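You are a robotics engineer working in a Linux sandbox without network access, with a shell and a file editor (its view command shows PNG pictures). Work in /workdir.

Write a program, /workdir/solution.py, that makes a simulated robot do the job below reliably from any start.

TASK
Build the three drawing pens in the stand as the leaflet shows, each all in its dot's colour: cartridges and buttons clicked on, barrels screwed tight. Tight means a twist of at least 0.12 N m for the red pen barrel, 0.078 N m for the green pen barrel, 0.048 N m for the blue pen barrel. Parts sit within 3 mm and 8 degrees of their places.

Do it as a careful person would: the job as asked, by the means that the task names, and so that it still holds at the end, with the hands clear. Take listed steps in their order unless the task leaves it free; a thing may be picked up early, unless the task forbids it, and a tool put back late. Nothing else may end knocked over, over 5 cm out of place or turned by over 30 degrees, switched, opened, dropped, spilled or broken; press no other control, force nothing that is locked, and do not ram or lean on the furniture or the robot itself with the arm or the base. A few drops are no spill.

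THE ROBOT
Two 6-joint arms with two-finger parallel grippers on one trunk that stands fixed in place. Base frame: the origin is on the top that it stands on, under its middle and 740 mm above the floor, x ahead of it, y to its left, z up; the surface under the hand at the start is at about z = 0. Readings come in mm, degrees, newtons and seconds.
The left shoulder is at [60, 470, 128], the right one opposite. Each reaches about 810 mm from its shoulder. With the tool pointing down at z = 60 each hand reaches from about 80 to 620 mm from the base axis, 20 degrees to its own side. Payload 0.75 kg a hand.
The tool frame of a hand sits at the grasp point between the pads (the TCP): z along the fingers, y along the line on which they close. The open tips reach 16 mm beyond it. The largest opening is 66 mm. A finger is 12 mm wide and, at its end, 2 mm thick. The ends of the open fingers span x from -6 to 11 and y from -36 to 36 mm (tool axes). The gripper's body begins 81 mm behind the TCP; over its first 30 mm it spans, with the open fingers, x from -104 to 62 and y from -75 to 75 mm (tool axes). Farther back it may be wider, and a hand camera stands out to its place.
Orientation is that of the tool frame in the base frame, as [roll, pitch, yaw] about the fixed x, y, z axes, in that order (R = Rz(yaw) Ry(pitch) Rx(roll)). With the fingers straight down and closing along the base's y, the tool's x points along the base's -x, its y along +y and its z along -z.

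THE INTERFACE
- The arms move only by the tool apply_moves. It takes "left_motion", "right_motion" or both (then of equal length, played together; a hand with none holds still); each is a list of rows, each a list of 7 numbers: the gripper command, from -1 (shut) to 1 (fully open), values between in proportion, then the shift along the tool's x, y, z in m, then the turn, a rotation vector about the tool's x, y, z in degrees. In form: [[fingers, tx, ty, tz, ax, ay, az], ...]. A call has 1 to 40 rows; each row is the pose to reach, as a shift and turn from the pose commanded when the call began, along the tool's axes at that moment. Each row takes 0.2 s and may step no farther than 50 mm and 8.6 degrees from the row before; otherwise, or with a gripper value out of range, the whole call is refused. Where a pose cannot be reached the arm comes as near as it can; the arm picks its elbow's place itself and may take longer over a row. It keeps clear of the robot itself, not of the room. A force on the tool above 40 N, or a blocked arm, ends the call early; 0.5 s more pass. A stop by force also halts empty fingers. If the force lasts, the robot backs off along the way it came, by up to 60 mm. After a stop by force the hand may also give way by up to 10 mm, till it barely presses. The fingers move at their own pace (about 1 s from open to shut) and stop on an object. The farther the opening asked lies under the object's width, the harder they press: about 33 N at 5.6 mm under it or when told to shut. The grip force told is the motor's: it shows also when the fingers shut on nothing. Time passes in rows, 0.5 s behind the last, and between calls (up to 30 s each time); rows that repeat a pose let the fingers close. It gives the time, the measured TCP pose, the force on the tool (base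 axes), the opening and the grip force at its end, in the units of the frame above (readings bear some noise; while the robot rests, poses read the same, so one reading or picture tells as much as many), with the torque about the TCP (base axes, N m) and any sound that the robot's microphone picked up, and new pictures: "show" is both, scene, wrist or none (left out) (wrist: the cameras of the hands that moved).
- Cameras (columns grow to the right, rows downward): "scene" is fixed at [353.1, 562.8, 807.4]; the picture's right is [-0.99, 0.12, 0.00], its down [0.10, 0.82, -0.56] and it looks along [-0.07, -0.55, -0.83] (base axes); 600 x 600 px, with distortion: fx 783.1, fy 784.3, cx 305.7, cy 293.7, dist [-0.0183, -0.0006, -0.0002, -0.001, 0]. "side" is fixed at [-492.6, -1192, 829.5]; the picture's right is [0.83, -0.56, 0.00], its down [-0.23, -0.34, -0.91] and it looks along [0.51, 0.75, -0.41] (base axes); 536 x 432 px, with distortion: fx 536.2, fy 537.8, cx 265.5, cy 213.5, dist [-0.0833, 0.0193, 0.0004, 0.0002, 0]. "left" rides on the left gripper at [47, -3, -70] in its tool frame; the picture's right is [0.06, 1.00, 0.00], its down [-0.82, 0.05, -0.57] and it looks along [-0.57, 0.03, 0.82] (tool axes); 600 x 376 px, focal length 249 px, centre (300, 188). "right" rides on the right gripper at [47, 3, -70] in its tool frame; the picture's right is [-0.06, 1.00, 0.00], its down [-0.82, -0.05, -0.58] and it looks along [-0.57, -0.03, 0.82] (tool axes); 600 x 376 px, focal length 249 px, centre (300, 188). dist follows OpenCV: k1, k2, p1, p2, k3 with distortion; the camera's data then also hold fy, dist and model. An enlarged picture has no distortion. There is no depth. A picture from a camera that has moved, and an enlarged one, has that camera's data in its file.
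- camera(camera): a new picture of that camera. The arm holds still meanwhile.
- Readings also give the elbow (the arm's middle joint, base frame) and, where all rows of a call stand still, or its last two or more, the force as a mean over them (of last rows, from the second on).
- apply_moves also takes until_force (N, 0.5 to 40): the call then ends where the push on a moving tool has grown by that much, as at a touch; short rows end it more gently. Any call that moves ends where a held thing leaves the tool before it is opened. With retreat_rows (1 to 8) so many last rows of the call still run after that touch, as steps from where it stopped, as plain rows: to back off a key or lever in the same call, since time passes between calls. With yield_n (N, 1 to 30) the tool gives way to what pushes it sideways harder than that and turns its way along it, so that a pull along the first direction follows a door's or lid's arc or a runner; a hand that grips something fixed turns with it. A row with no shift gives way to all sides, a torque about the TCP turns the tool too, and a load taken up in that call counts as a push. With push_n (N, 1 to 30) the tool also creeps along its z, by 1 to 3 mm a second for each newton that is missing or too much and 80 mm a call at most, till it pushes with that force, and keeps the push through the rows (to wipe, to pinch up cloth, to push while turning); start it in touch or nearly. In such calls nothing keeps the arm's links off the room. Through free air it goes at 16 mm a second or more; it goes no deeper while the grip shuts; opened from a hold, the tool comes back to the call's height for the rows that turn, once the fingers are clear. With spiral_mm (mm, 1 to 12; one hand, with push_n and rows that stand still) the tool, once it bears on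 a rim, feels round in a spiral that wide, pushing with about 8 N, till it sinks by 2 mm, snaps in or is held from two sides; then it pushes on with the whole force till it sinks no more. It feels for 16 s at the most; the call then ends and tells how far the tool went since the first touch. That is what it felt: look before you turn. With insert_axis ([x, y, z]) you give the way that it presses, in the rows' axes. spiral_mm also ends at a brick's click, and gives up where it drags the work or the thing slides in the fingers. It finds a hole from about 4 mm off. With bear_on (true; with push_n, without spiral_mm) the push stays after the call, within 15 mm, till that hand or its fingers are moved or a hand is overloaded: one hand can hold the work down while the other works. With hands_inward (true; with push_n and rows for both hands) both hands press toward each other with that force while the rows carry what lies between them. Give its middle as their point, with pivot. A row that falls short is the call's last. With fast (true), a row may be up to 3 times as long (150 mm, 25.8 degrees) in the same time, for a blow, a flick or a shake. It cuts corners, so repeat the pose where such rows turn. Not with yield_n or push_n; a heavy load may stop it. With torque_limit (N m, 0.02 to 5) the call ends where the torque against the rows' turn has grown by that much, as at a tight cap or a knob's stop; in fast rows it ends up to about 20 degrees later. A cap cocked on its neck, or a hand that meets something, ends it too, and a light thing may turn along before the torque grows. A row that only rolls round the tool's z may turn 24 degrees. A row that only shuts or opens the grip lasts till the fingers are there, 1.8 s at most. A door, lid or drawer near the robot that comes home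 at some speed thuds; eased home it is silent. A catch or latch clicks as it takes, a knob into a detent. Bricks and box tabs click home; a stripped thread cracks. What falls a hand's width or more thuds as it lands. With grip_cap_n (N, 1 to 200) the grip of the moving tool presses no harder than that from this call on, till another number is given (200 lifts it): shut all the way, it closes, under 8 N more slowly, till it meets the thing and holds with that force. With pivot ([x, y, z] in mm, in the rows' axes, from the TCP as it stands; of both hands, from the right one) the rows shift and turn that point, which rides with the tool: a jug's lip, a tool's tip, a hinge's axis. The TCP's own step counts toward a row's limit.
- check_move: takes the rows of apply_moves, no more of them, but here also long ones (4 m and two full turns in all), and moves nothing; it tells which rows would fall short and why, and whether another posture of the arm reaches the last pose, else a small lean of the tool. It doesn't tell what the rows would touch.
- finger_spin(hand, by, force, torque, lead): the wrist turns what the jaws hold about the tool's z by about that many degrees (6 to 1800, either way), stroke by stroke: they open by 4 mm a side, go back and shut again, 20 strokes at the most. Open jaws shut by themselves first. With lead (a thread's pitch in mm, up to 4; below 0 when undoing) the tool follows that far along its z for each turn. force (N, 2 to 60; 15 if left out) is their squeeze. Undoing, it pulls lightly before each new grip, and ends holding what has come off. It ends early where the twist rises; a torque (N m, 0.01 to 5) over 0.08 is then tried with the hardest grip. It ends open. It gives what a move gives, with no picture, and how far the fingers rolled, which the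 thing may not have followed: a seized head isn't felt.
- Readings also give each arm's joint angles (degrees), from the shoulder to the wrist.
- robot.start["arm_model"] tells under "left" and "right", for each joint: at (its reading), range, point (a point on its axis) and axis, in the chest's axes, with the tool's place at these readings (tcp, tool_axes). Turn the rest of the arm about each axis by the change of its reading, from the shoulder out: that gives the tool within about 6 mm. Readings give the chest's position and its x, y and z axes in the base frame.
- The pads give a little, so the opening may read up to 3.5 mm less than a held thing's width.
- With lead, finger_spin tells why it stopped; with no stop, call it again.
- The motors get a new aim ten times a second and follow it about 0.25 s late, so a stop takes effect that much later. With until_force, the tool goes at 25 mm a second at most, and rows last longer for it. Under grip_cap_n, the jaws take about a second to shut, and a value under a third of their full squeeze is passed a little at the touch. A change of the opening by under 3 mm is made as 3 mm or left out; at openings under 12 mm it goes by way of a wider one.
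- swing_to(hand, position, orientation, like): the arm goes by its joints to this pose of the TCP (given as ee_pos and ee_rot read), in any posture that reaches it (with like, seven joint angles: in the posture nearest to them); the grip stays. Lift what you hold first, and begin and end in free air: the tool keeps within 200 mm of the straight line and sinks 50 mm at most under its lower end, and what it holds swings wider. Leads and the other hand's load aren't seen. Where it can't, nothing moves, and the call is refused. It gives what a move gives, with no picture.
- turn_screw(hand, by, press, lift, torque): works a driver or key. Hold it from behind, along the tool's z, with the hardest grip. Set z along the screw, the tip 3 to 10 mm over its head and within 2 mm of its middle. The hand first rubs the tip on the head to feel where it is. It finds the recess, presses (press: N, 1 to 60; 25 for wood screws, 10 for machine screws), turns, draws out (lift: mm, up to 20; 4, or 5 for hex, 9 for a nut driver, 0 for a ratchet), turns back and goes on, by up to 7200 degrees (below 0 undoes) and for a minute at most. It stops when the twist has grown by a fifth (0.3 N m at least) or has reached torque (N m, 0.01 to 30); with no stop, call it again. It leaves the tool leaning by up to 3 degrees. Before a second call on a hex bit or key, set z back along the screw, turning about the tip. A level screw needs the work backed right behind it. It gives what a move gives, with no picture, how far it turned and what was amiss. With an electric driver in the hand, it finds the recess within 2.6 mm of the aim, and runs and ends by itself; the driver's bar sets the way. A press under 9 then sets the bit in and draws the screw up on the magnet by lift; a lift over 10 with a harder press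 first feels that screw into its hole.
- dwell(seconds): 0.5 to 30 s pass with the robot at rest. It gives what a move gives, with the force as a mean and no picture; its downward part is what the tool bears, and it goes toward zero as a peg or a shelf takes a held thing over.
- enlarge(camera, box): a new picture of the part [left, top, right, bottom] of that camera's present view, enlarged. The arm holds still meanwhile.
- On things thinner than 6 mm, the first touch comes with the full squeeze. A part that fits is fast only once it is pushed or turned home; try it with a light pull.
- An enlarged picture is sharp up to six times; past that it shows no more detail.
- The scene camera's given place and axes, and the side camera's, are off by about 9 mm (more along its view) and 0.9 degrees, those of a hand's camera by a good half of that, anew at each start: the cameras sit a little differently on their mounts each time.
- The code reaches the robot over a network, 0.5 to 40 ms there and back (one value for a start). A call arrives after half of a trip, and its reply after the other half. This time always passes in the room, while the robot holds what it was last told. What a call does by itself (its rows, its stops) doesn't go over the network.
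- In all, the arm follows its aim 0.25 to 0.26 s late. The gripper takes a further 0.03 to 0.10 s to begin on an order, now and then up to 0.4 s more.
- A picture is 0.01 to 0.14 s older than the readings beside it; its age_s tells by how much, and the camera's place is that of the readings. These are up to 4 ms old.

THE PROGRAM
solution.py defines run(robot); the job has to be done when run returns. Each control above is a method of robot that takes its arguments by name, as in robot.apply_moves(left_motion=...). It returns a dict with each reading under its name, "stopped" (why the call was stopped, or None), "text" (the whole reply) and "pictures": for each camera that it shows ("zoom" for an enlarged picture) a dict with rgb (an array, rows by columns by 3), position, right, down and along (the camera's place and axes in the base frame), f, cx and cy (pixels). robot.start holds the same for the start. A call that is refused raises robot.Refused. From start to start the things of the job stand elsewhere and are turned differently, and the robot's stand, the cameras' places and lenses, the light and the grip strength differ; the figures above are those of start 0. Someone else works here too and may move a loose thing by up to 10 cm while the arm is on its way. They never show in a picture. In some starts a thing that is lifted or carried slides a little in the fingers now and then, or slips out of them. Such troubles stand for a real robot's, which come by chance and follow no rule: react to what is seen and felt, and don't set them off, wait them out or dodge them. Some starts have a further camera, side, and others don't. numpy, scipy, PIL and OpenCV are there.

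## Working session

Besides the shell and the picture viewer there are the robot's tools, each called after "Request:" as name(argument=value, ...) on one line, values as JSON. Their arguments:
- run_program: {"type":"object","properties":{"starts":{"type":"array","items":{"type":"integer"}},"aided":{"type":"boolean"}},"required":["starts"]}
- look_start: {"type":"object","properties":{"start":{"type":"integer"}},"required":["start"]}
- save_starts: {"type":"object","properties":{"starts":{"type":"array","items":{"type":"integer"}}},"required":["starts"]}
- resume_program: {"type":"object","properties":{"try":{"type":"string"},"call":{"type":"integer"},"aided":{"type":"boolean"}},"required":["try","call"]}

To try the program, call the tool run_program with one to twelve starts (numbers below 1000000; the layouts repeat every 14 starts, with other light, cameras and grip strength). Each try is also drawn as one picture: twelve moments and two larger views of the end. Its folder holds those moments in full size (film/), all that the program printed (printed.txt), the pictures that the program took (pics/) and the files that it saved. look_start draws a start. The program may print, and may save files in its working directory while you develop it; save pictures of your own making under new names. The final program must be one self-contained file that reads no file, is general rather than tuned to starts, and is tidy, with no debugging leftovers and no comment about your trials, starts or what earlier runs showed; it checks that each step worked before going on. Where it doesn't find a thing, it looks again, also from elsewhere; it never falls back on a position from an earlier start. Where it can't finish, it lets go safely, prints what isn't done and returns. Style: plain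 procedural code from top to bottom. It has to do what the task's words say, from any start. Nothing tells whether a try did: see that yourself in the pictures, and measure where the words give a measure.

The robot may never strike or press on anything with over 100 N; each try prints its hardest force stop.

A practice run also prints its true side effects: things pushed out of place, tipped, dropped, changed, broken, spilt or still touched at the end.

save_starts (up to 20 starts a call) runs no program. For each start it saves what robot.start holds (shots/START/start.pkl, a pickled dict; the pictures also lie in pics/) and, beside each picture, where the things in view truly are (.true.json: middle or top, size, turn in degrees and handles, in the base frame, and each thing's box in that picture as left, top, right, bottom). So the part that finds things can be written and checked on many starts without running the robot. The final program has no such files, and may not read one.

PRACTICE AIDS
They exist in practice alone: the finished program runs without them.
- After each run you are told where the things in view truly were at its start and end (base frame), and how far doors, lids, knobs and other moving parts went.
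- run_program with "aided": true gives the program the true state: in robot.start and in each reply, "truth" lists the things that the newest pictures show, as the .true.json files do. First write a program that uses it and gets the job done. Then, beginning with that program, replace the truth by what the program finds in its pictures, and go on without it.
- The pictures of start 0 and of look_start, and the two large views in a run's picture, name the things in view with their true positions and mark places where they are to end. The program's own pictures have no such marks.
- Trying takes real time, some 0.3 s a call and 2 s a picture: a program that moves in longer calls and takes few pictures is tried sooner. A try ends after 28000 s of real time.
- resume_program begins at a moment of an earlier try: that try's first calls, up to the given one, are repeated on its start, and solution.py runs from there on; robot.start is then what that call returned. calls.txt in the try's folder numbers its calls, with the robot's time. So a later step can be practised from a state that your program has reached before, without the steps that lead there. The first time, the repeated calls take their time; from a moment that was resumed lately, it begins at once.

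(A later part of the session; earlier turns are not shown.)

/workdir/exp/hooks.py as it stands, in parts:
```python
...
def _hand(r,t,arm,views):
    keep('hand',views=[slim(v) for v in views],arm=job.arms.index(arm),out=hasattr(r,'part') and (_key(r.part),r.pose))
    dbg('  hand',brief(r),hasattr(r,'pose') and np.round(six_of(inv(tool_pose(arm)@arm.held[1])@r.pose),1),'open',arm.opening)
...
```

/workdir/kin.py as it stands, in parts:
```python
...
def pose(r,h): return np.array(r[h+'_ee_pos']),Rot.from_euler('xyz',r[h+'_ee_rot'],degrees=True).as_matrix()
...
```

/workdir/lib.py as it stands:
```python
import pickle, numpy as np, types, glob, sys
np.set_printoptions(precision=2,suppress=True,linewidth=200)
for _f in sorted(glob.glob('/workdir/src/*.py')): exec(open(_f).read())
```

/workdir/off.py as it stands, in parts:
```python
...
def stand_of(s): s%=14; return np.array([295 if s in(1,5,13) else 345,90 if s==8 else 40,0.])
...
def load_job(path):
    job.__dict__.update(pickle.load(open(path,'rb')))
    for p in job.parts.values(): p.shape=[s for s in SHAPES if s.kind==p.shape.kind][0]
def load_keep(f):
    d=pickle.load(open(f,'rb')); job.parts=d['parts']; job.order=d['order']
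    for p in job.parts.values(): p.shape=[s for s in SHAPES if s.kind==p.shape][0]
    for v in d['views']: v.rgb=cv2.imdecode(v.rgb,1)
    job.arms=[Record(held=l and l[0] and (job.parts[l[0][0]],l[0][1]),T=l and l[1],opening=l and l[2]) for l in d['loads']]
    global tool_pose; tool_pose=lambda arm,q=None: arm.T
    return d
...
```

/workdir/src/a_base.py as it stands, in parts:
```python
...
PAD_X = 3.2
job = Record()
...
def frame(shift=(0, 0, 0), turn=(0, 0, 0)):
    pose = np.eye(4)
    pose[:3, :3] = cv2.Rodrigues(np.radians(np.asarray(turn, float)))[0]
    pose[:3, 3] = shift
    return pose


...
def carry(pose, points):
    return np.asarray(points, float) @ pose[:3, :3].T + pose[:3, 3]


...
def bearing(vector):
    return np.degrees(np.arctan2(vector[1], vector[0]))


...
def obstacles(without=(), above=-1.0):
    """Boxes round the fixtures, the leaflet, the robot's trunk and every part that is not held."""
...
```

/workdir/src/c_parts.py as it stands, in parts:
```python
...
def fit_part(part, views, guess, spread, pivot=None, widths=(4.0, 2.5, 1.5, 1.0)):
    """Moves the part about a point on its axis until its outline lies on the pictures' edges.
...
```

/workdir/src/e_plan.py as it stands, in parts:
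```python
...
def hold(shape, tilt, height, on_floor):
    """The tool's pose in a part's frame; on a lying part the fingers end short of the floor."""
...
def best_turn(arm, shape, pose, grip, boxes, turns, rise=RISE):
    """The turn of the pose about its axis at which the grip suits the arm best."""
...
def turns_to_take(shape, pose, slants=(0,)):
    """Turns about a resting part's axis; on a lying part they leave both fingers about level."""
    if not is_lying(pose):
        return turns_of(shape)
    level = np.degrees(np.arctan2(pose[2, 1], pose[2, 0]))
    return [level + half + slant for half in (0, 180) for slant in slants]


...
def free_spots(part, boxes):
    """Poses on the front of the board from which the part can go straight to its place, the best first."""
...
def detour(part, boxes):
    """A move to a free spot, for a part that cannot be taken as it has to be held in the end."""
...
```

```bash
cd /workdir && cat off.py; cat ed.py; ls
```

```text
exec(open('/workdir/lib.py').read())
import json,time,os
NM={"nib unit":"nib unit","cartridge":"ink cartridge","barrel":"pen barrel","button":"end button"}
def stand_of(s): s%=14; return np.array([295 if s in(1,5,13) else 345,90 if s==8 else 40,0.])
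def truth_of(s): return {t['name']:t for f in glob.glob(f'/workdir/shots/{s%14}/pics/*.true.json') for t in json.load(open(f))['things']}
def load_layout(s):
    st=pickle.load(open(f'/workdir/shots/{s}/start.pkl','rb')); job.robot=types.SimpleNamespace(start=st)
    T=truth_of(s); S=stand_of(s); job.stand=frame(S); job.parts={}; job.order=COLOURS
    job.arms=[make_arm(x) for x in('left','right')]
    for a in job.arms: apply_errors(a,np.zeros(18))
    for sh in SHAPES:
        for c in COLOURS:
            t=T.get(c+' '+NM[sh.kind]); P=None
            if t:
                C=np.array(t['centre'])-S
                if t['tilt']>45: P=frame(C,(0,0,t['yaw']+180))@pitch(180-t['tilt'] if t['tilt']!=90 else 90)@frame((0,0,-(sh.low+sh.high)/2)); P[2,3]+=-0.5*(sh is NIB)
                else: P=frame((C[0],C[1],t['foot_top_z'][0]))
            job.parts[c,sh.kind]=Record(shape=sh,colour=c,name=c+' '+sh.kind,pose=P,truth=t,last_seen=None,begun=False,done=False,shifted=False,seated=False,view=None)
def load_job(path):
    job.__dict__.update(pickle.load(open(path,'rb')))
    for p in job.parts.values(): p.shape=[s for s in SHAPES if s.kind==p.shape.kind][0]
def load_keep(f):
    d=pickle.load(open(f,'rb')); job.parts=d['parts']; job.order=d['order']
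    for p in job.parts.values(): p.shape=[s for s in SHAPES if s.kind==p.shape][0]
    for v in d['views']: v.rgb=cv2.imdecode(v.rgb,1)
    job.arms=[Record(held=l and l[0] and (job.parts[l[0][0]],l[0][1]),T=l and l[1],opening=l and l[2]) for l in d['loads']]
    global tool_pose; tool_pose=lambda arm,q=None: arm.T
    return d
def draw(view,part,pose,text=''):
    im=np.ascontiguousarray(view.rgb[...,::-1])
    if pose is not None:
        loads=[b for a in job.arms if a.held is not None and a.held[0] is not part for b in boxes_round(a.held[0].shape,a.T@a.held[1])]
        solids=np.vstack([box_planes(obstacles([o for o in job.parts.values() if o is part or (o.begun and o.colour==part.colour and o.shape.seat<part.shape.seat)])),view.hands]+([box_planes(stack(loads))] if loads else []))
        for skin,pts,n in outline(part.shape,pose,view):
            if len(pts):
                W=carry(pose,pts); hid=blocked(view.pose[:3,3],W,solids)
                for p,h in zip(project(view,W),hid): cv2.circle(im,(int((p[0]-.5)*16),int((p[1]-.5)*16)),20,(128,128,128) if h else (255,255,0),-1,cv2.LINE_AA,4)
    cv2.putText(im,text,(4,370),0,.55,(0,0,0),3); cv2.putText(im,text,(4,370),0,.55,(0,255,255),1); return im
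def sheet(ims,out='v/a.png',cols=4,w=450):
    ims=[cv2.resize(i,(w,int(w*376/600)),interpolation=cv2.INTER_AREA) for i in ims]; ims+=[ims[0]*0]*(-len(ims)%cols)
    cv2.imwrite(out,np.vstack([np.hstack(ims[i:i+cols]) for i in range(0,len(ims),cols)]))
def brief(fit):
    if not hasattr(fit,'part'): return 'nothing'
    P=fit.pose; return '%s mid %s head %.0f tilt %.0f score %.0f share %.2f'%(fit.part.name,np.round(middle_of(fit.part.shape,P),1),bearing(P[:3,2]),angle_between(P[:3,2],np.array([0,0,1.])),fit.score,fit.share)

def show(files,out='v/a.png',cols=4,w=480):
    ims=[]
    for f in files:
        d=load_keep(f)
        for v in d['views']: ims.append(draw(v,d['out'] and job.parts[d['out'][0]],d['out'][1] if d['out'] else None,f.split('start')[1][:-4]))
    sheet(ims,out,cols,w)
def kf(run,s,*ns): return [f for n in ns for f in sorted(glob.glob(f'/workdir/runs/{run:03d}_start{s}/k{n:04d}_*.pkl'))]
def diag(view,part,pose,text=''):
    im=np.ascontiguousarray((16*np.sqrt(view.rgb[...,::-1].astype(np.float32))).clip(0,255).astype(np.uint8))
    loads=[b for a in job.arms if a.held is not None and a.held[0] is not part for b in boxes_round(a.held[0].shape,a.T@a.held[1])]
    solids=np.vstack([box_planes(obstacles([o for o in job.parts.values() if o is part or (o.begun and o.colour==part.colour and o.shape.seat<part.shape.seat)])),view.hands]+([box_planes(stack(loads))] if loads else []))
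    scale=view.f/norm(middle_of(part.shape,pose)-view.pose[:3,3])
    for skin,pts,n in outline(part.shape,pose,view):
        if len(pts):
            W=carry(pose,pts); hid=blocked(view.pose[:3,3],W,solids); px=project(view,W)
            off,there=edges_across(view,part.colour if skin=='colour' else skin,px,n,max(.8*scale,2.),scale)
            for p,h,o,t in zip(px,hid,off,there):
                c=(128,128,128) if h else (255,0,255) if not t else (255,255,0) if abs(o)<.4*scale+.4 else (0,255,255)
                cv2.circle(im,(int((p[0]-.5)*16),int((p[1]-.5)*16)),20,c,-1,cv2.LINE_AA,4)
    cv2.putText(im,text,(4,370),0,.55,(0,0,0),3); cv2.putText(im,text,(4,370),0,.55,(0,255,255),1); return im
def showd(files,out='v/a.png',cols=3,w=600,nv=2):
    ims=[]
    for f in files:
        d=load_keep(f)
        for v in d['views'][:nv]: ims.append(diag(v,job.parts[d['out'][0]],d['out'][1],f.split('start')[1][:-4]))
    sheet(ims,out,cols,w)
def sub(path, old, new):
    s=open(path).read()
    assert s.count(old)==1, (path, old[:70], s.count(old))
    open(path,'w').write(s.replace(old,new))
def redo(path, start, end, new):
    s=open(path).read(); i=s.index(start); j=s.index(end,i+1) if end else len(s)
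    open(path,'w').write(s[:i]+new+s[j:])
A,B,C,P,F,G=['/workdir/src/'+n+'.py' for n in('a_base','b_calib','c_parts','e_plan','f_work','g_run')]
__pycache__
b4.txt
bench.py
bench2.py
bench3.py
bench4.py
bench5.py
build.sh
cams.pkl
cases.pkl
ed.py
exp
kin.py
lib.py
mont.py
off.py
pecks.py
pics
res0.pkl
res1.pkl
runs
shots
solution.py
src
src_old
src_v1
src_v2
start0
t1.py
t10.py
t11.py
t12.py
t13.py
t14.py
t15.py
t16.py
t17.py
t18.py
t19.py
t2.py
t20.py
t21.py
t22.py
t23.py
t24.py
t3.py
t30.py
t31.py
t32.py
t33.py
t34.py
t35.py
t36.py
t37.py
t38.py
t4.py
t5.py
t6.py
t7.py
t8.py
t9.py
v
vis0.py
vs.pkl
```

```bash
cd /workdir && grep -v "rest \|roll " runs/033_start38/log.txt | cut -c1-190 | sed -n 18,80p; grep -h "press False" runs/03[23]_start*/log.txt | awk '{print}' | wc -l; for f in runs/03[23]_start*/log.txt; do grep -n "press False" $f | head -4 | sed "s|^|$f |" ; done | grep -v " [34]\.[0-9] *\] \[" | awk '{ $2=""; print }' | grep -E " [2-9]\.[0-9] ?\] \[" 
```

```text
[149 t388]   pen red nib unit o [ 7.7 60.6 45.9] mid [ 8.  60.4 56.9] ax [ 1.2 -0.8] head -34 sc 146 sh [0.84 0.92] shift [-0.  0.  0.  0.] [0.3, 0.3]
[149 t388]   inspect 6.9
[149 t388] SETBACK in finish the red nib unit stands too high
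[149 t388] clear hand left
[151 t391] clear hand right
[153 t393] BEGIN green nib unit
[153 t393] plan green nib unit left shift merit -2.4 tilt 120 q [-77.  43.  66.  16.  92.  40.] cpu 1.0
[164 t420] picked 15.8
[170 t429] put down [-125.5    -9.53   19.5 ]
[170 t429] plan green nib unit left build merit -1.7 tilt 45 q [-71.  42.  68.  40.  83.  68.] cpu 0.0
[178 t441] picked 15.8
[183 t459]   post [-0.62  0.75 -0.25] dist 190 cpu 0.7
[186 t460]   hand green nib unit o [ 6.9  0.  84.7] mid [ 6.7 -0.1 95.7] ax [-0.8 -0.6] head -143 sc 97 sh [0.84 0.71] shift [-0.  -0.1  0.1 -0. ] cut [ 0.3 -0.1 -0.1 -0.1  1.1  0.1] open 15
[189 t464]   peck IN n 3 [0.3 0.7 3.9] [ 0.  -0.9]
[193 t468]   press False n 4 [ 0.4  0.4 -0.2] [-0.6 -0.5]
[199 t472]   pen green nib unit o [ 8.3  0.1 38.9] mid [ 8.1  0.2 49.9] ax [-0.9  0.4] head 157 sc 107 sh [0.8  0.86] shift [ 0.  0. -0.  0.] [0.3, 0.3]
[199 t472]   inspect -0.1
[199 t472] DONE green nib unit
[199 t472] BEGIN blue nib unit
[199 t472] plan blue nib unit left build merit -2.2 tilt 50 q [-69.  27.  99.  67.  30.  84.] cpu 0.0
[211 t502] picked 15.8
[212 t503] RELEASE blue nib unit [ 90. 265.  67.]
[214 t506] SETBACK in finish the blue nib unit left the fingers
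[214 t506] clear hand right
[215 t507] clear hand left
[218 t510] BEGIN red nib unit
[218 t510] plan red nib unit left build merit -4.5 tilt 50 q [-70.  34.  88.  46.  77.  60.] cpu 0.0
[229 t525] picked 15.6
[234 t544]   post [-0.25  0.93 -0.28] dist 241 cpu 0.4
[237 t545]   hand red nib unit o [ 9.4 60.9 85.3] mid [ 9.3 60.9 96.3] ax [-0.8 -0.2] head -163 sc 136 sh [0.88 0.96] shift [ 0.6 -0.3  0.   0. ] cut [-1.5 -0.4 -0.6  0.   0.7 -2. ] open 15.
[251 t557]   peck IN n 14 [-0.   0.6  6.2] [-0.5 -1.8]
[255 t560]   press False n 4 [-0.1  0.4  5.4] [-0.8 -1. ]
[261 t564]   pen red nib unit o [ 7.9 60.4 39. ] mid [ 7.9 60.3 50. ] ax [-0.2 -0.8] head -104 sc 114 sh [0.85 0.84] shift [0. 0. 0. 0.] [0.3, 0.3]
[261 t564]   inspect 0.0
[261 t564] DONE red nib unit
[261 t564] BEGIN blue nib unit
[265 t578] searched, missing []
[265 t578] plan blue nib unit left build merit -3.4 tilt 45 q [-68.  27.  96.  53.  31.  99.] cpu 0.0
[275 t600] picked 15.8
[280 t622]   post [-0.46  0.84 -0.29] dist 190 cpu 0.8
[283 t623]   hand blue nib unit o [  7.3 -60.9  86. ] mid [  7.5 -61.1  97. ] ax [ 1.2 -1. ] head -39 sc 146 sh [0.84 0.86] shift [-0.1 -0.1  0.   0. ] [ 1.   0.   0.8 -0.  -1.6 -0.2] open 1
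[287 t627]   peck IN n 4 [0.1 0.3 6.5] [-0.  -0.9]
[291 t631]   press False n 4 [ 0.  -0.   0.2] [-0.5  0.1]
[297 t635]   pen blue nib unit o [  8.2 -60.   39.1] mid [  8.1 -60.   50.1] ax [-0.5  0.4] head 143 sc 121 sh [0.84 0.87] shift [-0.2 -0.3  0.  -0. ] [1.0, 0.3]
[297 t635]   inspect 0.1
[297 t635] DONE blue nib unit
[297 t635] BEGIN red cartridge
[297 t635] plan red cartridge left build merit -0.0 tilt 0 q [-50.  24.  78.  -4.  77.  -0.] cpu 0.3
[309 t660] picked 7.1
[310 t662] RELEASE red cartridge [ 25.  96. 143.]
[312 t664] SETBACK in finish the red cartridge left the fingers
[312 t664] clear hand right
[313 t665] clear hand left
[316 t669] BEGIN green cartridge
[316 t669] plan green cartridge left build merit -0.0 tilt 0 q [-54.  35.  60.  -4.  84.  -5.] cpu 0.4
[323 t680] picked 7.1
[328 t698]   post [ 0.81  0.51 -0.28] dist 238 cpu 0.7
[333 t699]   pen green nib unit o [ 8.2  0.1 39. ] mid [ 8.2  0.1 50. ] ax [0.2 0.3] head 51 sc 139 sh [0.86 0.91] shift [-0. -0. -0.  0.] [0.3, 0.3]
[333 t699]   hand green cartridge o [12.4 -6.5 89.5] mid [ 12.5  -6.4 117.5] ax [0.1 0.1] head 43 sc 84 sh [0.83 0.95] shift [-0. -0. -0.  0.] cut [-0.4  0.   0.8 -0.1 -0.3 -0. ] open 7.1
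[342 t706]   peck IN n 9 [-0.2  0.3  4.7] [ 0.4 -0.9]
   [345 t709 apply_moves]  ['heard: snap']
[345 t709]   press True n 3 [ 0.3 -0.6 -0.6] [-0.1 -0.1]
[351 t713]   pen green cartridge o [ 8.1  0.2 66.7] mid [ 8.3 -0.1 94.7] ax [ 0.3 -0.5] head -61 sc 147 sh [0.92 0.89] shift [-0.  -0.1 -0.1  0. ] [0.3, 0.3]
119
runs/032_start23/log.txt  t802] press False n 4 [0.3 1.3 2.3] [-0.1 -0.2]
runs/032_start25/log.txt  t779] press False n 4 [0.4 1.4 2.9] [ 0.1 -0.2]
runs/033_start28/log.txt  t780] press False n 4 [-0.2 2.3 2.8] [-0.5 0. ]
runs/033_start30/log.txt  t877] press False n 4 [0.3 1.3 2.6] [ 0.1 -0.6]
runs/033_start36/log.txt  t876] press False n 4 [0.5 1.9 2.7] [-0.1 -0.2]
runs/033_start38/log.txt  t383] press False n 4 [-0.4 -0.4 6.6] [1.2 0.3]
runs/033_start38/log.txt  t560] press False n 4 [-0.1 0.4 5.4] [-0.8 -1. ]
```

```bash
cd /workdir && grep -v "rest \|roll " runs/033_start38/log.txt | cut -c1-210 | sed -n 1,18p; python3 - <<'E'
exec(open('/workdir/off.py').read())
import numpy as np
for f in sorted(glob.glob('runs/033_start38/k0[12]*_*.pkl')):
    if 'rest' in f: continue
    d=pickle.load(open(f,'rb'))
    if d['out'] and d['out'][0]==('red','nib unit'):
        P=d['out'][1]; t=d['truth'].get('red nib unit')
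        print(f, np.round(P[:3,3],1), 'yaw %.1f'%(bearing(P[:3,0])%60), t and {k:t[k] for k in t if k in('centre','yaw','tilt','turn')})
E
```

```text
[32 t113] left 7 [ -0.27   0.05  -0.23   3.83   0.79  -0.98 -16.09 -21.84   0.53   0.34  -0.02  -0.62  -3.67   3.24   6.39   0.14  -0.07   0.04]
[54 t204] right 7 [  0.04  -0.36  -0.02   0.71   0.13  -2.53 -12.07 -20.    -0.1   -0.02   0.24   0.1    3.79   2.6   -9.23  -0.02   0.22   0.15]
[84 t292] searched, missing []
[84 t292] BEGIN red nib unit
[84 t292] plan red nib unit left drag merit 5.7 tilt 91 q [-46.  17. 103.  -4.  58.  -7.] cpu 0.8
[94 t307] dragged by [25.11 -6.73  0.  ]
[94 t307] plan red nib unit left shift merit -1.8 tilt 90 q [-66.  20. 103.  -4.  57.  74.] cpu 0.9
[97 t311] plan red nib unit left shift merit -2.0 tilt 105 q [-58.  18. 106. -22.  54.  92.] cpu 0.9
[105 t323] picked 16.0
[111 t335] put down [-111.57   57.07   19.5 ]
[111 t335] plan red nib unit left build merit -1.6 tilt 45 q [-33.  40.  73. -44.  89. -55.] cpu 0.0
[120 t352] picked 15.8
[124 t369]   post [-0.12  0.96 -0.25] dist 191 cpu 0.4
[127 t370]   hand red nib unit o [ 8.8 60.5 82.1] mid [ 8.7 60.4 93.1] ax [-0.2 -0.2] head -138 sc 149 sh [0.9  0.88] shift [-0.  0.  0.  0.] cut [  0.4   0.1  -1.    0.2  -0.1 -18.6] open 14.6
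[132 t373]   hand red nib unit o [ 7.4 59.9 83.5] mid [ 7.4 59.9 94.5] ax [ 0.1 -0.2] head -75 sc 147 sh [0.84 0.9 ] shift [-0.1  0.   0.1  0.1] cut [ 0.1  0.   0.  -0.1 -0.2  2.2] open 14.6
[139 t380]   peck IN n 7 [-0.4 -0.4  6.9] [ 1.1 -0.2]
[143 t383]   press False n 4 [-0.4 -0.4  6.6] [1.2 0.3]
[149 t388]   pen red nib unit o [ 7.7 60.6 45.9] mid [ 8.  60.4 56.9] ax [ 1.2 -0.8] head -34 sc 146 sh [0.84 0.92] shift [-0.  0.  0.  0.] [0.3, 0.3]
runs/033_start38/k0127_hand.pkl [ 8.8 60.5 82.1] yaw 11.4 {'centre': [354.0, 100.0, 90.0], 'yaw': -170.0, 'tilt': 0}
runs/033_start38/k0132_hand.pkl [ 7.4 59.9 83.5] yaw 32.2 {'centre': [353.0, 100.0, 91.0], 'yaw': -152.0, 'tilt': 0}
runs/033_start38/k0149_pen.pkl [ 7.7 60.6 45.9] yaw 28.8 {'centre': [353.0, 100.0, 53.0], 'yaw': -159.0, 'tilt': 1}
runs/033_start38/k0237_hand.pkl [ 9.4 60.9 85.3] yaw 28.2 {'centre': [355.0, 100.0, 93.0], 'yaw': 23.0, 'tilt': 1}
runs/033_start38/k0261_pen.pkl [ 7.9 60.4 39. ] yaw 30.4 {'centre': [353.0, 100.0, 47.0], 'yaw': 30.0, 'tilt': 0}
```

```bash
cd /workdir && cat > t40.py <<'E'
exec(open('/workdir/off.py').read())
rows=[]
for f in sorted(glob.glob('runs/03[23]_start*/k*_hand.pkl')):
    d=pickle.load(open(f,'rb'))
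    if not(d['out'] and d['out'][0][1]=='nib unit'): continue
    s=int(f.split('start')[1].split('/')[0])
    if not hasattr(job,'stand'): pass
    job.stand=frame(stand_of(s))
    d=load_keep(f); arm=job.arms[d['arm']]; part,in_tool=arm.held
    t=d['truth'].get(part.colour+' nib unit')
    if not t: continue
    exp=arm.T@in_tool; h=carry(inv(in_tool),(PAD_X,0,10))[2]
    w=lambda a:(a+30)%60-30
    out=[w(bearing(exp[:3,0])-t['yaw']),w(bearing(d['out'][1][:3,0])-t['yaw'])]
    for sp in (5,10,30):
        fit=fit_part(part,d['views'],d['out'][1],np.array([3,1.5,4,.7,5,sp]),h,(2,1.5,1,1))
        out.append(w(bearing(fit.pose[:3,0])-t['yaw']))
    rows.append(out); print(f[5:],arm.opening,np.round(out,1),flush=True)
r=np.array(rows); print(np.sqrt((r**2).mean(0)),np.abs(r).max(0))
E
python3 t40.py
```

```text
032_start15/k0142_hand.pkl 15.8 [0.9 0.7 0.6 0.7 0.7]
032_start15/k0224_hand.pkl 15.8 [ 0.  -0.2 -0.2 -0.3 -0.3]
032_start15/k0229_hand.pkl 15.8 [-0.8 -1.3 -1.8 -1.9 -1.9]
032_start15/k0268_hand.pkl 15.8 [ 0.2 -0.5 -1.1 -1.  -1.1]
032_start16/k0094_hand.pkl 15.7 [-0.1  0.1  0.2  0.2  0.5]
032_start16/k0155_hand.pkl 15.7 [ 0.1 -0.4 -0.6 -0.8 -0.8]
032_start16/k0214_hand.pkl 15.7 [-0.   0.1  0.1  0.1  0.1]
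032_start17/k0116_hand.pkl 15.8 [0.7 0.8 1.2 1.2 1.2]
032_start17/k0169_hand.pkl 15.8 [-0.1 -0.5 -0.8 -1.2 -1.1]
032_start17/k0199_hand.pkl 15.8 [-0.4 -0.2  1.6  1.8  1.9]
032_start18/k0136_hand.pkl 15.8 [ 0.2 -0.2 -0.9 -1.1 -1.7]
032_start18/k0206_hand.pkl 15.8 [-0.2 -0.4 -0.4 -0.5 -0.7]
032_start18/k0244_hand.pkl 15.8 [0.2 0.3 0.7 0.6 0.6]
032_start19/k0111_hand.pkl 15.9 [ 0.2  0.3 -0.2 -0.1 -0.1]
032_start19/k0142_hand.pkl 15.9 [0.9 0.9 0.6 0.5 0.6]
032_start19/k0206_hand.pkl 15.9 [ 1.3  0.7 -0.3 -0.4 -0.3]
032_start20/k0114_hand.pkl 15.8 [-0.1 -0.2 -0.6 -0.9 -1. ]
032_start20/k0179_hand.pkl 15.8 [ 0.4 -0.1 -0.7 -0.9 -0.8]
032_start20/k0234_hand.pkl 15.8 [-0.2 -0.2 -0.5 -0.7  2.3]
032_start21/k0124_hand.pkl 14.6 [20.9  1.1 -0.2 -0.5 -0.6]
032_start21/k0129_hand.pkl 14.6 [ 1.5  1.8 -0.3 -1.3 -1.4]
032_start21/k0186_hand.pkl 16.0 [-0.  -1.  -1.2 -1.3 -1.2]
032_start21/k0243_hand.pkl 16.0 [-0.   0.4  0.7  0.8  0.9]
032_start23/k0112_hand.pkl 15.9 [0.2 0.1 1.5 2.5 2.2]
032_start23/k0165_hand.pkl 15.9 [0.3 0.3 0.4 0.2 0.4]
032_start23/k0225_hand.pkl 15.9 [ 0.6  0.3  0.  -0.   0.1]
032_start24/k0130_hand.pkl 15.8 [-0.1 -0.2 -0.8  0.1  0.8]
032_start24/k0181_hand.pkl 15.8 [-0.3 -0.7 -0.8 -0.7 -0.8]
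032_start24/k0228_hand.pkl 15.8 [0.  1.5 3.1 3.1 2.6]
032_start25/k0119_hand.pkl 15.8 [ 0.2  0.2 -0.9  0.2  0.1]
032_start25/k0185_hand.pkl 15.8 [ 0.3  0.  -1.  -0.8 -1.1]
032_start25/k0248_hand.pkl 15.8 [-0.1  0.3  1.4  1.6  2.1]
032_start26/k0120_hand.pkl 16.0 [-0.3 -0.4 -0.5 -0.3  0. ]
032_start26/k0185_hand.pkl 16.0 [-0.8 -1.1 -1.5 -1.4 -1.4]
032_start26/k0224_hand.pkl 16.0 [-0.2 -0.  -0.5 -0.5 -0.5]
032_start27/k0128_hand.pkl 15.7 [-0.1 -0.2 -0.6 -0.3 -1.1]
032_start27/k0202_hand.pkl 15.7 [0.8 1.  1.2 1.1 1.2]
032_start27/k0260_hand.pkl 15.7 [0.2 1.1 1.8 2.  1.9]
033_start28/k0137_hand.pkl 16.0 [0.1 0.8 1.3 1.5 1.5]
033_start28/k0170_hand.pkl 16.0 [0.2 0.2 0.3 0.2 0.3]
033_start28/k0230_hand.pkl 16.0 [0.3 0.5 0.9 0.7 1.4]
033_start30/k0095_hand.pkl 16.0 [0.2 0.3 0.6 0.6 0.6]
033_start30/k0191_hand.pkl 16.0 [ 0.1 -0.5  0.1  0.2  0.3]
033_start30/k0230_hand.pkl 16.0 [0.3 0.9 1.4 1.6 1.6]
033_start31/k0138_hand.pkl 16.0 [-0.1  0.2  0.5  0.4  0.4]
033_start31/k0177_hand.pkl 16.0 [1.1 1.  0.8 0.7 0.7]
033_start31/k0246_hand.pkl 16.0 [0.1 0.7 1.  1.1 1. ]
033_start33/k0214_hand.pkl 15.9 [0.  0.7 1.1 1.  1.1]
033_start33/k0269_hand.pkl 15.9 [-0.1 -0.   0.1  0.2  0.2]
033_start33/k0366_hand.pkl 15.9 [-0.8 -0.8 -0.6 -0.7 -0.6]
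033_start36/k0135_hand.pkl 15.7 [-0.1  0.2  0.9  1.1  1.2]
033_start36/k0187_hand.pkl 15.7 [-0.   0.3  0.7  0.9  1. ]
033_start36/k0241_hand.pkl 15.7 [-1.  -0.2  0.5  0.8  0.6]
033_start37/k0161_hand.pkl 15.8 [-0.1 -0.6 -1.5 -1.7 -2.4]
033_start37/k0230_hand.pkl 15.8 [-0.8 -0.7 -0.9 -0.9 -1. ]
033_start37/k0262_hand.pkl 15.8 [-0.   0.2  1.   0.9  1.3]
033_start38/k0127_hand.pkl 14.6 [20.   1.4  1.7  1.7  1.7]
033_start38/k0132_hand.pkl 14.6 [2.1 4.2 1.2 0.5 0.6]
033_start38/k0186_hand.pkl 15.8 [ 0.1  0.2 -0.9 -1.1 -1. ]
033_start38/k0237_hand.pkl 15.6 [7.1 5.2 1.3 0.8 0.4]
033_start38/k0283_hand.pkl 15.8 [-0.3 -0.5 -0.8 -1.1 -0.9]
033_start40/k0119_hand.pkl 15.9 [0.  0.2 0.6 0.6 0.6]
033_start40/k0189_hand.pkl 15.9 [ 1.9  1.2 -1.4 -1.7 -1.8]
033_start40/k0226_hand.pkl 15.9 [-0.1  0.3  0.8  1.   0.8]
[3.77 1.06 1.01 1.08 1.17] [20.85  5.17  3.15  3.06  2.55]
```

```bash
cd /workdir && for s in 36; do echo == $s; grep -v "roll " runs/033_start$s/log.txt | awk '/RELEASE red button/{f=1} f' | grep -v "hand \|pen \|post\|peck\|press\|heard" | cut -c1-150 | head -70; done
```

```text
== 36
[749 t1441] RELEASE red button [-21. -49. 200.]
[751 t1444] SETBACK in finish the red button left the fingers
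[754 t1447] BEGIN green button
[754 t1447] plan green button left build merit -0.2 tilt 0 q [-53.  25.  70.  -1.  84.  36.] cpu 0.6
[757 t1452]   rest green button o [147.7  31.7  11.8] mid [147.7  31.7  19.3] ax [-0.1 -0. ] head -164 sc 40 sh [0.16 0.96] shift [-0.  -0.  -0.1 -0. 
[757 t1452]   rest green button o [147.5  32.5  11.9] mid [147.5  32.5  19.4] ax [0. 0.] head 88 sc 0 sh [0.15] shift [-0. -0.]
[765 t1477]   rest red button o [ -48.6 -160.9   19.1] mid [ -47.1 -153.6   19. ] ax [12. 56.] head 78 sc 53 sh [0.95] shift [ 0. -0.]
[766 t1477]   rest green button o [73.7 57.4 11.9] mid [73.6 57.4 19.4] ax [-0.2  0. ] head 170 sc 75 sh [0.95] shift [ 0. -0.]
[766 t1477] searched, missing []
[766 t1477] plan green button left build merit -0.1 tilt 0 q [-53.  25.  70.  -1.  84.  36.] cpu 0.6
[771 t1496]   rest green button o [73.7 58.5 11.9] mid [73.7 58.5 19.4] ax [-0.1 -0. ] head -158 sc 134 sh [0.89 0.96] shift [ 0.   0.   0.9 -0.2]
[782 t1507] picked 13.1
[803 t1531]   inspect 0.2
[803 t1531] DONE green button
[803 t1531] BEGIN blue button
[803 t1531] plan blue button right build merit -1.7 tilt 45 q [ 53.  20.  89.  34.  36. 130.] cpu 0.3
[807 t1543]   rest blue button o [  20.7 -347.4    7.6] mid [  20.6 -354.9    7.5] ax [ -0.7 -57.3] head -91 sc 138 sh [0.91 0.96] shift [-0.   0.1 -0
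[817 t1553] picked 13.1
[841 t1588]   inspect 0.2
[841 t1588] DONE blue button
[841 t1588] BEGIN red button
[841 t1588] plan red button right drag merit 6.6 tilt 90 q [59. 35. 75. -1. 72. 39.] cpu 5.8
[846 t1610]   rest red button o [ -48.9 -160.1   18.7] mid [ -47.4 -152.8   18.9] ax [12. 56.] head 78 sc 111 sh [0.9  0.95] shift [ 0.  -0.   0.7 -0.
[851 t1620] dragged by [13.   22.52 -0.  ]
[851 t1620] plan red button right drag merit 10.2 tilt 89 q [57. 33. 79. -1. 70. 37.] cpu 5.7
[854 t1627]   rest red button o [ -48.  -160.7   19.1] mid [ -45.3 -153.7   19. ] ax [20.6 53.5] head 69 sc 34 sh [0.94] shift [ 0. -0.] cut
[854 t1627] plan red button right drag merit 6.6 tilt 91 q [59. 35. 74. -1. 72. 39.] cpu 5.8
[857 t1636]   rest red button o [ -48.  -160.7   19. ] mid [ -45.4 -153.7   18.9] ax [20.6 53.5] head 69 sc 94 sh [0.9  0.94] shift [ 0.  -0.  -0.   0
[863 t1646] dragged by [13.   22.52 -0.  ]
[863 t1646] plan red button right drag merit 10.4 tilt 90 q [58. 34. 77. -1. 71. 38.] cpu 5.4
[866 t1654]   rest red button o [ -40.1 -150.4   18.9] mid [ -43.  -157.3   19. ] ax [-22.4 -52.7] head -113 sc 32 sh [0.93] shift [ 0. -0.] cut
[866 t1654] plan red button right build merit -4.7 tilt 60 q [ 73.  40.  64. -57.  36.  69.] cpu 0.4
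[869 t1663]   rest red button o [ -46.  -164.    19.2] mid [ -43.1 -157.1   19.1] ax [22.2 52.8] head 67 sc 86 sh [0.95 0.93] shift [-0.   0.  -0.2  0
[869 t1663] plan red button right drag merit 6.0 tilt 91 q [60. 34. 75. -1. 72. 40.] cpu 5.4
[872 t1676]   rest red button o [ -45.7 -163.7   19.1] mid [ -42.8 -156.8   19. ] ax [22.3 52.8] head 67 sc 89 sh [0.89 0.93] shift [ 0.  -0.  -0.4 -0
[878 t1686] dragged by [ 6.73 25.11  0.  ]
[878 t1686] plan red button right drag merit 10.4 tilt 90 q [ 58.  34.  76.  -1.  71. -42.] cpu 5.3
[881 t1697]   rest red button o [ -41.8 -158.9   19. ] mid [ -48.7 -155.9   19. ] ax [-52.6  22.8] head 157 sc 0 sh [0.34] shift [ 0. -0.] cut
[883 t1698]   rest red button o [ -47.6 -165.7   19.1] mid [ -44.1 -159.1   19.1] ax [27.3 50.4] head 62 sc 63 sh [0.96] shift [0. 0.]
[883 t1698] plan red button right drag merit 5.5 tilt 90 q [60. 34. 77. -1. 71. 40.] cpu 5.1
[886 t1709]   rest red button o [ -48.  -165.5   18.9] mid [ -44.4 -158.9   19. ] ax [27.2 50.4] head 62 sc 120 sh [0.89 0.96] shift [ 0.  -0.  -0.4 -
[894 t1720] dragged by [ 0. 26.  0.]
[894 t1720] plan red button right drag merit 10.3 tilt 90 q [ 62.  31.  80.  -1.  69. -38.] cpu 6.3
[897 t1732]   rest red button o [ -50.8 -163.9   19. ] mid [ -46.6 -157.8   19. ] ax [32.5 47.2] head 55 sc 15 sh [0.89] shift [-0. -0.] cut
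[899 t1733]   rest red button o [ -50.8 -163.9   19.2] mid [ -46.4 -157.8   19.1] ax [33.  46.8] head 55 sc 68 sh [0.96] shift [0. 0.]
[899 t1733] plan red button right drag merit 5.9 tilt 90 q [61. 34. 77. -1. 71. 40.] cpu 5.5
[902 t1744]   rest red button o [ -51.1 -163.8   19.1] mid [ -46.8 -157.6   19.1] ax [32.9 46.9] head 55 sc 121 sh [0.85 0.96] shift [ 0.  -0.  -0.3 -
[907 t1753] dragged by [ 0. 26.  0.]
[907 t1753] SETBACK in finish the red button cannot be taken the right way
[911 t1758] BEGIN red button
[911 t1758] plan red button right drag merit 10.3 tilt 90 q [ 59.  34.  77.  -1.  71. -41.] cpu 5.8
[914 t1769]   rest red button o [ -46.2 -157.4   12. ] mid [ -46.2 -157.4   19.5] ax [ 0. -0.] head -81 sc 2 sh [0.52] shift [-0. -0.] cut
[916 t1770]   rest red button o [ -51.6 -163.3   19.3] mid [ -46.8 -157.5   19.3] ax [36.4 44.2] head 51 sc 70 sh [0.96] shift [0. 0.]
[916 t1770] plan red button right drag merit 6.0 tilt 90 q [ 61.  34.  77.  -1.  71. -39.] cpu 5.9
[919 t1779]   rest red button o [ -51.8 -163.3   19.4] mid [ -47.  -157.5   19.5] ax [36.4 44.2] head 51 sc 108 sh [0.83 0.96] shift [ 0.   0.  -0.2  
[924 t1788] dragged by [ 0. 26.  0.]
[924 t1788] plan red button right drag merit 10.3 tilt 90 q [ 59.  34.  77.  -1.  71. -41.] cpu 5.7
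[927 t1796]   rest red button o [ -55.3 -156.1   19. ] mid [ -47.8 -156.9   19. ] ax [57.  -6.1] head -6 sc 1 sh [0.44] shift [ 0. -0.] cut
[929 t1797]   rest red button o [ -45.2 -165.9   19. ] mid [ -43.7 -158.6   19.1] ax [10.8 56.3] head 79 sc 72 sh [0.96] shift [-0.  0.]
[929 t1797] plan red button right drag merit 5.6 tilt 89 q [ 59.  34.  75.  -1.  72. -41.] cpu 5.6
[932 t1805]   rest red button o [ -45.6 -165.8   19.1] mid [ -44.2 -158.4   19.2] ax [10.8 56.3] head 79 sc 137 sh [0.91 0.95] shift [ 0.   0.  -0.5 -
[941 t1818] dragged by [13.   22.52  0.  ]
[941 t1818] plan red button right drag merit 10.8 tilt 89 q [ 57.  35.  75.  -1.  72. 117.] cpu 5.4
[944 t1832]   rest red button o [ -40.5 -166.1   19.1] mid [ -41.2 -158.6   19.1] ax [-5.6 57. ] head 96 sc 30 sh [0.91] shift [0. 0.] cut
[944 t1832] plan red button right drag merit 6.2 tilt 90 q [ 58.  34.  76.  -1.  71. -63.] cpu 5.4
[948 t1848]   rest red button o [ -40.1 -166.4   19. ] mid [ -41.  -158.9   19. ] ax [-6.7 56.9] head 97 sc 98 sh [0.91 0.91] shift [ 0.  -0.  -0.1 -0
[954 t1857] dragged by [22.52 13.    0.  ]
[954 t1857] plan red button right drag merit 12.6 tilt 90 q [55. 37. 70. -1. 74. 95.] cpu 5.1
[957 t1871]   rest red button o [ -37.9 -167.2   19.2] mid [ -39.3 -159.8   19.1] ax [-10.1  56.4] head 100 sc 53 sh [0.94] shift [0. 0.]
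[957 t1871] plan red button right drag merit 6.7 tilt 90 q [56. 33. 77. -1. 71. 16.] cpu 5.4
```

```bash
cd /workdir && for s in 38; do echo == $s; grep -v "roll " runs/033_start$s/log.txt | awk '/RELEASE green button/{f=1} f' | grep -v "hand \|pen \|post\|peck\|press\|heard" | cut -c1-150 | head -30; done;  for s in 33; do echo == $s; grep -v "roll " runs/033_start$s/log.txt | awk '/RELEASE blue cartridge/{f=1} f' | grep -A6 "blue cartridge" | grep -v "hand \|pen \|post\|peck\|press\|heard" | cut -c1-150 | head -14;  grep -v "roll " runs/033_start$s/log.txt | awk '/RELEASE green button/{f=1} f' | grep -v "hand \|pen \|post\|peck\|press\|heard" | cut -c1-150 | head -40; done
```

```text
== 38
[1135 t2001] RELEASE green button [ 13.   4. 177.]
   [1137 t2004 apply_moves]  ['stops so far: 3, the hardest at 40 N']
[1137 t2004] SETBACK in finish the green button left the fingers
   [1138 t2005 apply_moves]  ['stops so far: 3, the hardest at 40 N']
   [1139 t2006 apply_moves]  ['stops so far: 3, the hardest at 40 N']
   [1140 t2007 apply_moves]  ['stops so far: 3, the hardest at 40 N']
   [1141 t2008 apply_moves]  ['stops so far: 3, the hardest at 40 N']
[1141 t2008] BEGIN green button
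   [1142 t2013 apply_moves]  ['stops so far: 3, the hardest at 40 N']
   [1143 t2014 apply_moves]  ['stops so far: 3, the hardest at 40 N']
   [1144 t2019 apply_moves]  ['stops so far: 3, the hardest at 40 N']
   [1145 t2020 apply_moves]  ['stops so far: 3, the hardest at 40 N']
[1146 t2020]   rest green button o [161.5  59.3  -0. ] mid [161.5  59.3   7.5] ax [-0. -0.] head -132 sc 11 sh [0.79] shift [0. 0.]
   [1147 t2022 apply_moves]  ['stops so far: 3, the hardest at 40 N']
   [1148 t2023 apply_moves]  ['stops so far: 3, the hardest at 40 N']
[1149 t2023]   rest green button o [162.6  68.3   6.8] mid [163.9  60.9   7. ] ax [  9.5 -56.5] head -80 sc 19 sh [0.76] shift [-0.  0.]
   [1150 t2032 apply_moves]  ['stops so far: 3, the hardest at 40 N']
   [1151 t2032 apply_moves]  ['stops so far: 3, the hardest at 40 N']
   [1152 t2039 apply_moves]  ['stops so far: 3, the hardest at 40 N']
   [1153 t2039 apply_moves]  ['stops so far: 3, the hardest at 40 N']
   [1154 t2045 apply_moves]  ['stops so far: 3, the hardest at 40 N']
   [1155 t2046 apply_moves]  ['stops so far: 3, the hardest at 40 N']
   [1156 t2054 apply_moves]  ['stops so far: 3, the hardest at 40 N']
   [1157 t2056 apply_moves]  ['stops so far: 3, the hardest at 40 N']
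   [1158 t2058 apply_moves]  ['stops so far: 3, the hardest at 40 N']
   [1159 t2059 apply_moves]  ['stops so far: 3, the hardest at 40 N']
   [1160 t2064 apply_moves]  ['stops so far: 3, the hardest at 40 N']
   [1161 t2065 apply_moves]  ['stops so far: 3, the hardest at 40 N']
[1162 t2065]   rest green button o [162.6  66.4   6.9] mid [167.5  60.7   7. ] ax [ 37.5 -43.3] head -49 sc 2 sh [0.59] shift [ 0. -0.]
   [1163 t2072 apply_moves]  ['stops so far: 3, the hardest at 40 N']
== 33
[463 t1046] RELEASE blue cartridge [ 50. 226.  93.]
   [464 t1047 apply_moves]  ['stops so far: 1, the hardest at 40 N']
   [465 t1048 apply_moves]  ['stops so far: 1, the hardest at 40 N']
[465 t1048] SETBACK in finish the blue cartridge left the fingers
   [466 t1049 apply_moves]  ['stops so far: 1, the hardest at 40 N']
   [467 t1050 apply_moves]  ['stops so far: 1, the hardest at 40 N']
   [468 t1052 apply_moves]  ['stops so far: 1, the hardest at 40 N']
   [469 t1053 apply_moves]  ['stops so far: 1, the hardest at 40 N']
[469 t1053] BEGIN blue cartridge
   [470 t1058 apply_moves]  ['stops so far: 1, the hardest at 40 N']
   [471 t1059 apply_moves]  ['stops so far: 1, the hardest at 40 N']
[472 t1059]   rest blue cartridge o [-31.6 214.4  16.5] mid [-25.3 241.7  16.5] ax [12.9 55.8] head 77 sc 16 sh [0.7] shift [-0. -0.]
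   [473 t1061 apply_moves]  ['stops so far: 1, the hardest at 40 N']
   [474 t1062 apply_moves]  ['stops so far: 1, the hardest at 40 N']
[805 t1724] RELEASE green button [  1. 101. 231.]
   [807 t1727 apply_moves]  ['stops so far: 1, the hardest at 40 N']
[807 t1727] SETBACK in finish the green button left the fingers
   [808 t1728 apply_moves]  ['stops so far: 1, the hardest at 40 N']
   [809 t1729 apply_moves]  ['stops so far: 1, the hardest at 40 N']
   [810 t1730 apply_moves]  ['stops so far: 1, the hardest at 40 N']
[810 t1730] BEGIN green button
   [811 t1734 apply_moves]  ['stops so far: 1, the hardest at 40 N']
   [812 t1735 apply_moves]  ['stops so far: 1, the hardest at 40 N']
[813 t1735]   rest green button o [-18.5 157.2  19. ] mid [-12.9 152.1  19. ] ax [ 42.4 -38.6] head -42 sc 51 sh [0.95] shift [-0.  0.]
[813 t1735] searched, missing []
[813 t1735] plan green button left drag merit 9.0 tilt 90 q [-49.  12. 112.   0.  56. -10.] cpu 4.3
   [814 t1744 apply_moves]  ['stops so far: 1, the hardest at 40 N']
   [815 t1744 apply_moves]  ['stops so far: 1, the hardest at 40 N']
[816 t1744]   rest green button o [-18.7 157.6  19.1] mid [-13.2 152.6  19.1] ax [ 42.4 -38.6] head -42 sc 109 sh [0.87 0.95] shift [ 0.   0.  -0.5  0
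   [817 t1746 apply_moves]  ['stops so far: 1, the hardest at 40 N']
   [818 t1747 apply_moves]  ['stops so far: 1, the hardest at 40 N']
   [819 t1749 apply_moves]  ['stops so far: 1, the hardest at 40 N']
   [820 t1751 apply_moves]  ['stops so far: 1, the hardest at 40 N']
   [821 t1752 apply_moves]  ['stops so far: 1, the hardest at 40 N']
[821 t1752] dragged by [16.  0.  0.]
[821 t1752] plan green button left drag merit 11.1 tilt 90 q [-51.  13. 111.   0.  57. -12.] cpu 5.1
   [822 t1758 apply_moves]  ['stops so far: 1, the hardest at 40 N']
   [823 t1759 apply_moves]  ['stops so far: 1, the hardest at 40 N']
[824 t1759]   rest green button o [-17.4 166.1  19.1] mid [-12.4 160.5  19.1] ax [ 38.  -42.9] head -48 sc 31 sh [0.93] shift [-0.  0.] cut
[824 t1759] plan green button left drag merit 9.2 tilt 90 q [-48.  11. 114.   0.  56.  -9.] cpu 4.5
   [825 t1765 apply_moves]  ['stops so far: 1, the hardest at 40 N']
   [826 t1766 apply_moves]  ['stops so far: 1, the hardest at 40 N']
[827 t1766]   rest green button o [-17.5 166.3  19.2] mid [-12.4 160.8  19.2] ax [ 38.4 -42.5] head -48 sc 95 sh [0.89 0.93] shift [ 0.   0.  -0.2  0.
   [828 t1767 apply_moves]  ['stops so far: 1, the hardest at 40 N']
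   [829 t1769 apply_moves]  ['stops so far: 1, the hardest at 40 N']
   [830 t1770 apply_moves]  ['stops so far: 1, the hardest at 40 N']
   [831 t1771 apply_moves]  ['stops so far: 1, the hardest at 40 N']
   [832 t1773 apply_moves]  ['stops so far: 1, the hardest at 40 N']
   [833 t1775 apply_moves]  ['stops so far: 1, the hardest at 40 N']
[833 t1775] dragged by [16.  0.  0.]
[833 t1775] plan green button left drag merit 10.9 tilt 90 q [-48.   8. 117.   0.  55.  -8.] cpu 4.9
   [834 t1780 apply_moves]  ['stops so far: 1, the hardest at 40 N']
   [835 t1781 apply_moves]  ['stops so far: 1, the hardest at 40 N']
[836 t1781]   rest green button o [ -8.9 168.5  19.1] mid [ -4.1 162.8  19.1] ax [ 36.8 -43.9] head -50 sc 34 sh [0.74] shift [0. 0.]
```

```bash
cd /workdir && ls runs/033_start36/state* | tail -8; cat lib.py; cat > t41.py <<'E'
exec(open('/workdir/off.py').read())
load_job('runs/033_start36/state_0841.pkl')
part=job.parts['red','button']; boxes=obstacles([part]); shape=part.shape
print(part.pose)
for arm in job.arms:
  for tilt in range(-135,150,15):
    for h in shape.spare_heights:
        grip=hold(shape,tilt,h,abs(tilt)>30)
        take=best_turn(arm,shape,part.pose,grip,boxes,turns_to_take(shape,part.pose,(0,-10,10,-20,20)))
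        if take: print(arm.side,tilt,h,round(take.merit,1))
sp=free_spots(part,boxes); print(len(sp),[(np.round(s.pose[:3,3]),round(s.merit,1)) for s in sp[:5]])
print(detour(part,boxes))
E
python3 t41.py
```

```text
runs/033_start36/state_0634.pkl
runs/033_start36/state_0735.pkl
runs/033_start36/state_0754.pkl
runs/033_start36/state_0803.pkl
runs/033_start36/state_0841.pkl
runs/033_start36/state_0911.pkl
runs/033_start36/state_0982.pkl
runs/033_start36/state_1048.pkl
import pickle, numpy as np, types, glob, sys
np.set_printoptions(precision=2,suppress=True,linewidth=200)
for _f in sorted(glob.glob('/workdir/src/*.py')): exec(open(_f).read())
[[  -0.     -0.98    0.21  -48.64]
 [  -0.      0.21    0.98 -160.95]
 [  -1.     -0.     -0.     19.07]
 [   0.      0.      0.      1.  ]]
left -90 7.5 -6.5
left -90 11.0 -6.3
left -75 7.5 -5.6
left -75 11.0 -5.6
left 60 7.5 -5.4
left 60 11.0 -5.5
left 75 7.5 -0.1
left 75 11.0 -0.1
left 90 7.5 -2.5
left 90 11.0 -2.2
right -135 7.5 -2.4
right -135 11.0 -2.4
right -120 7.5 -1.1
right -120 11.0 -1.1
right -105 7.5 -0.0
right -105 11.0 -0.0
right -90 7.5 -6.0
right -90 11.0 -6.0
right -75 7.5 -5.5
right -75 11.0 -5.5
right 75 7.5 -2.3
right 75 11.0 -2.4
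right 90 7.5 -1.0
right 90 11.0 -1.0
right 105 7.5 -0.2
right 105 11.0 -0.2
right 120 7.5 -1.3
right 120 11.0 -1.3
right 135 7.5 -2.3
right 135 11.0 -2.4
22 [(array([-95.,  50.,  12.]), np.float64(-0.1)), (array([-120.,   50.,   12.]), np.float64(-0.1)), (array([-120.,  100.,   12.]), np.float64(-0.2)), (array([-95., 100.,  12.]), np.float64(-0.2)), (array([-120.,    0.,   12.]), np.float64(-0.3))]
None
```

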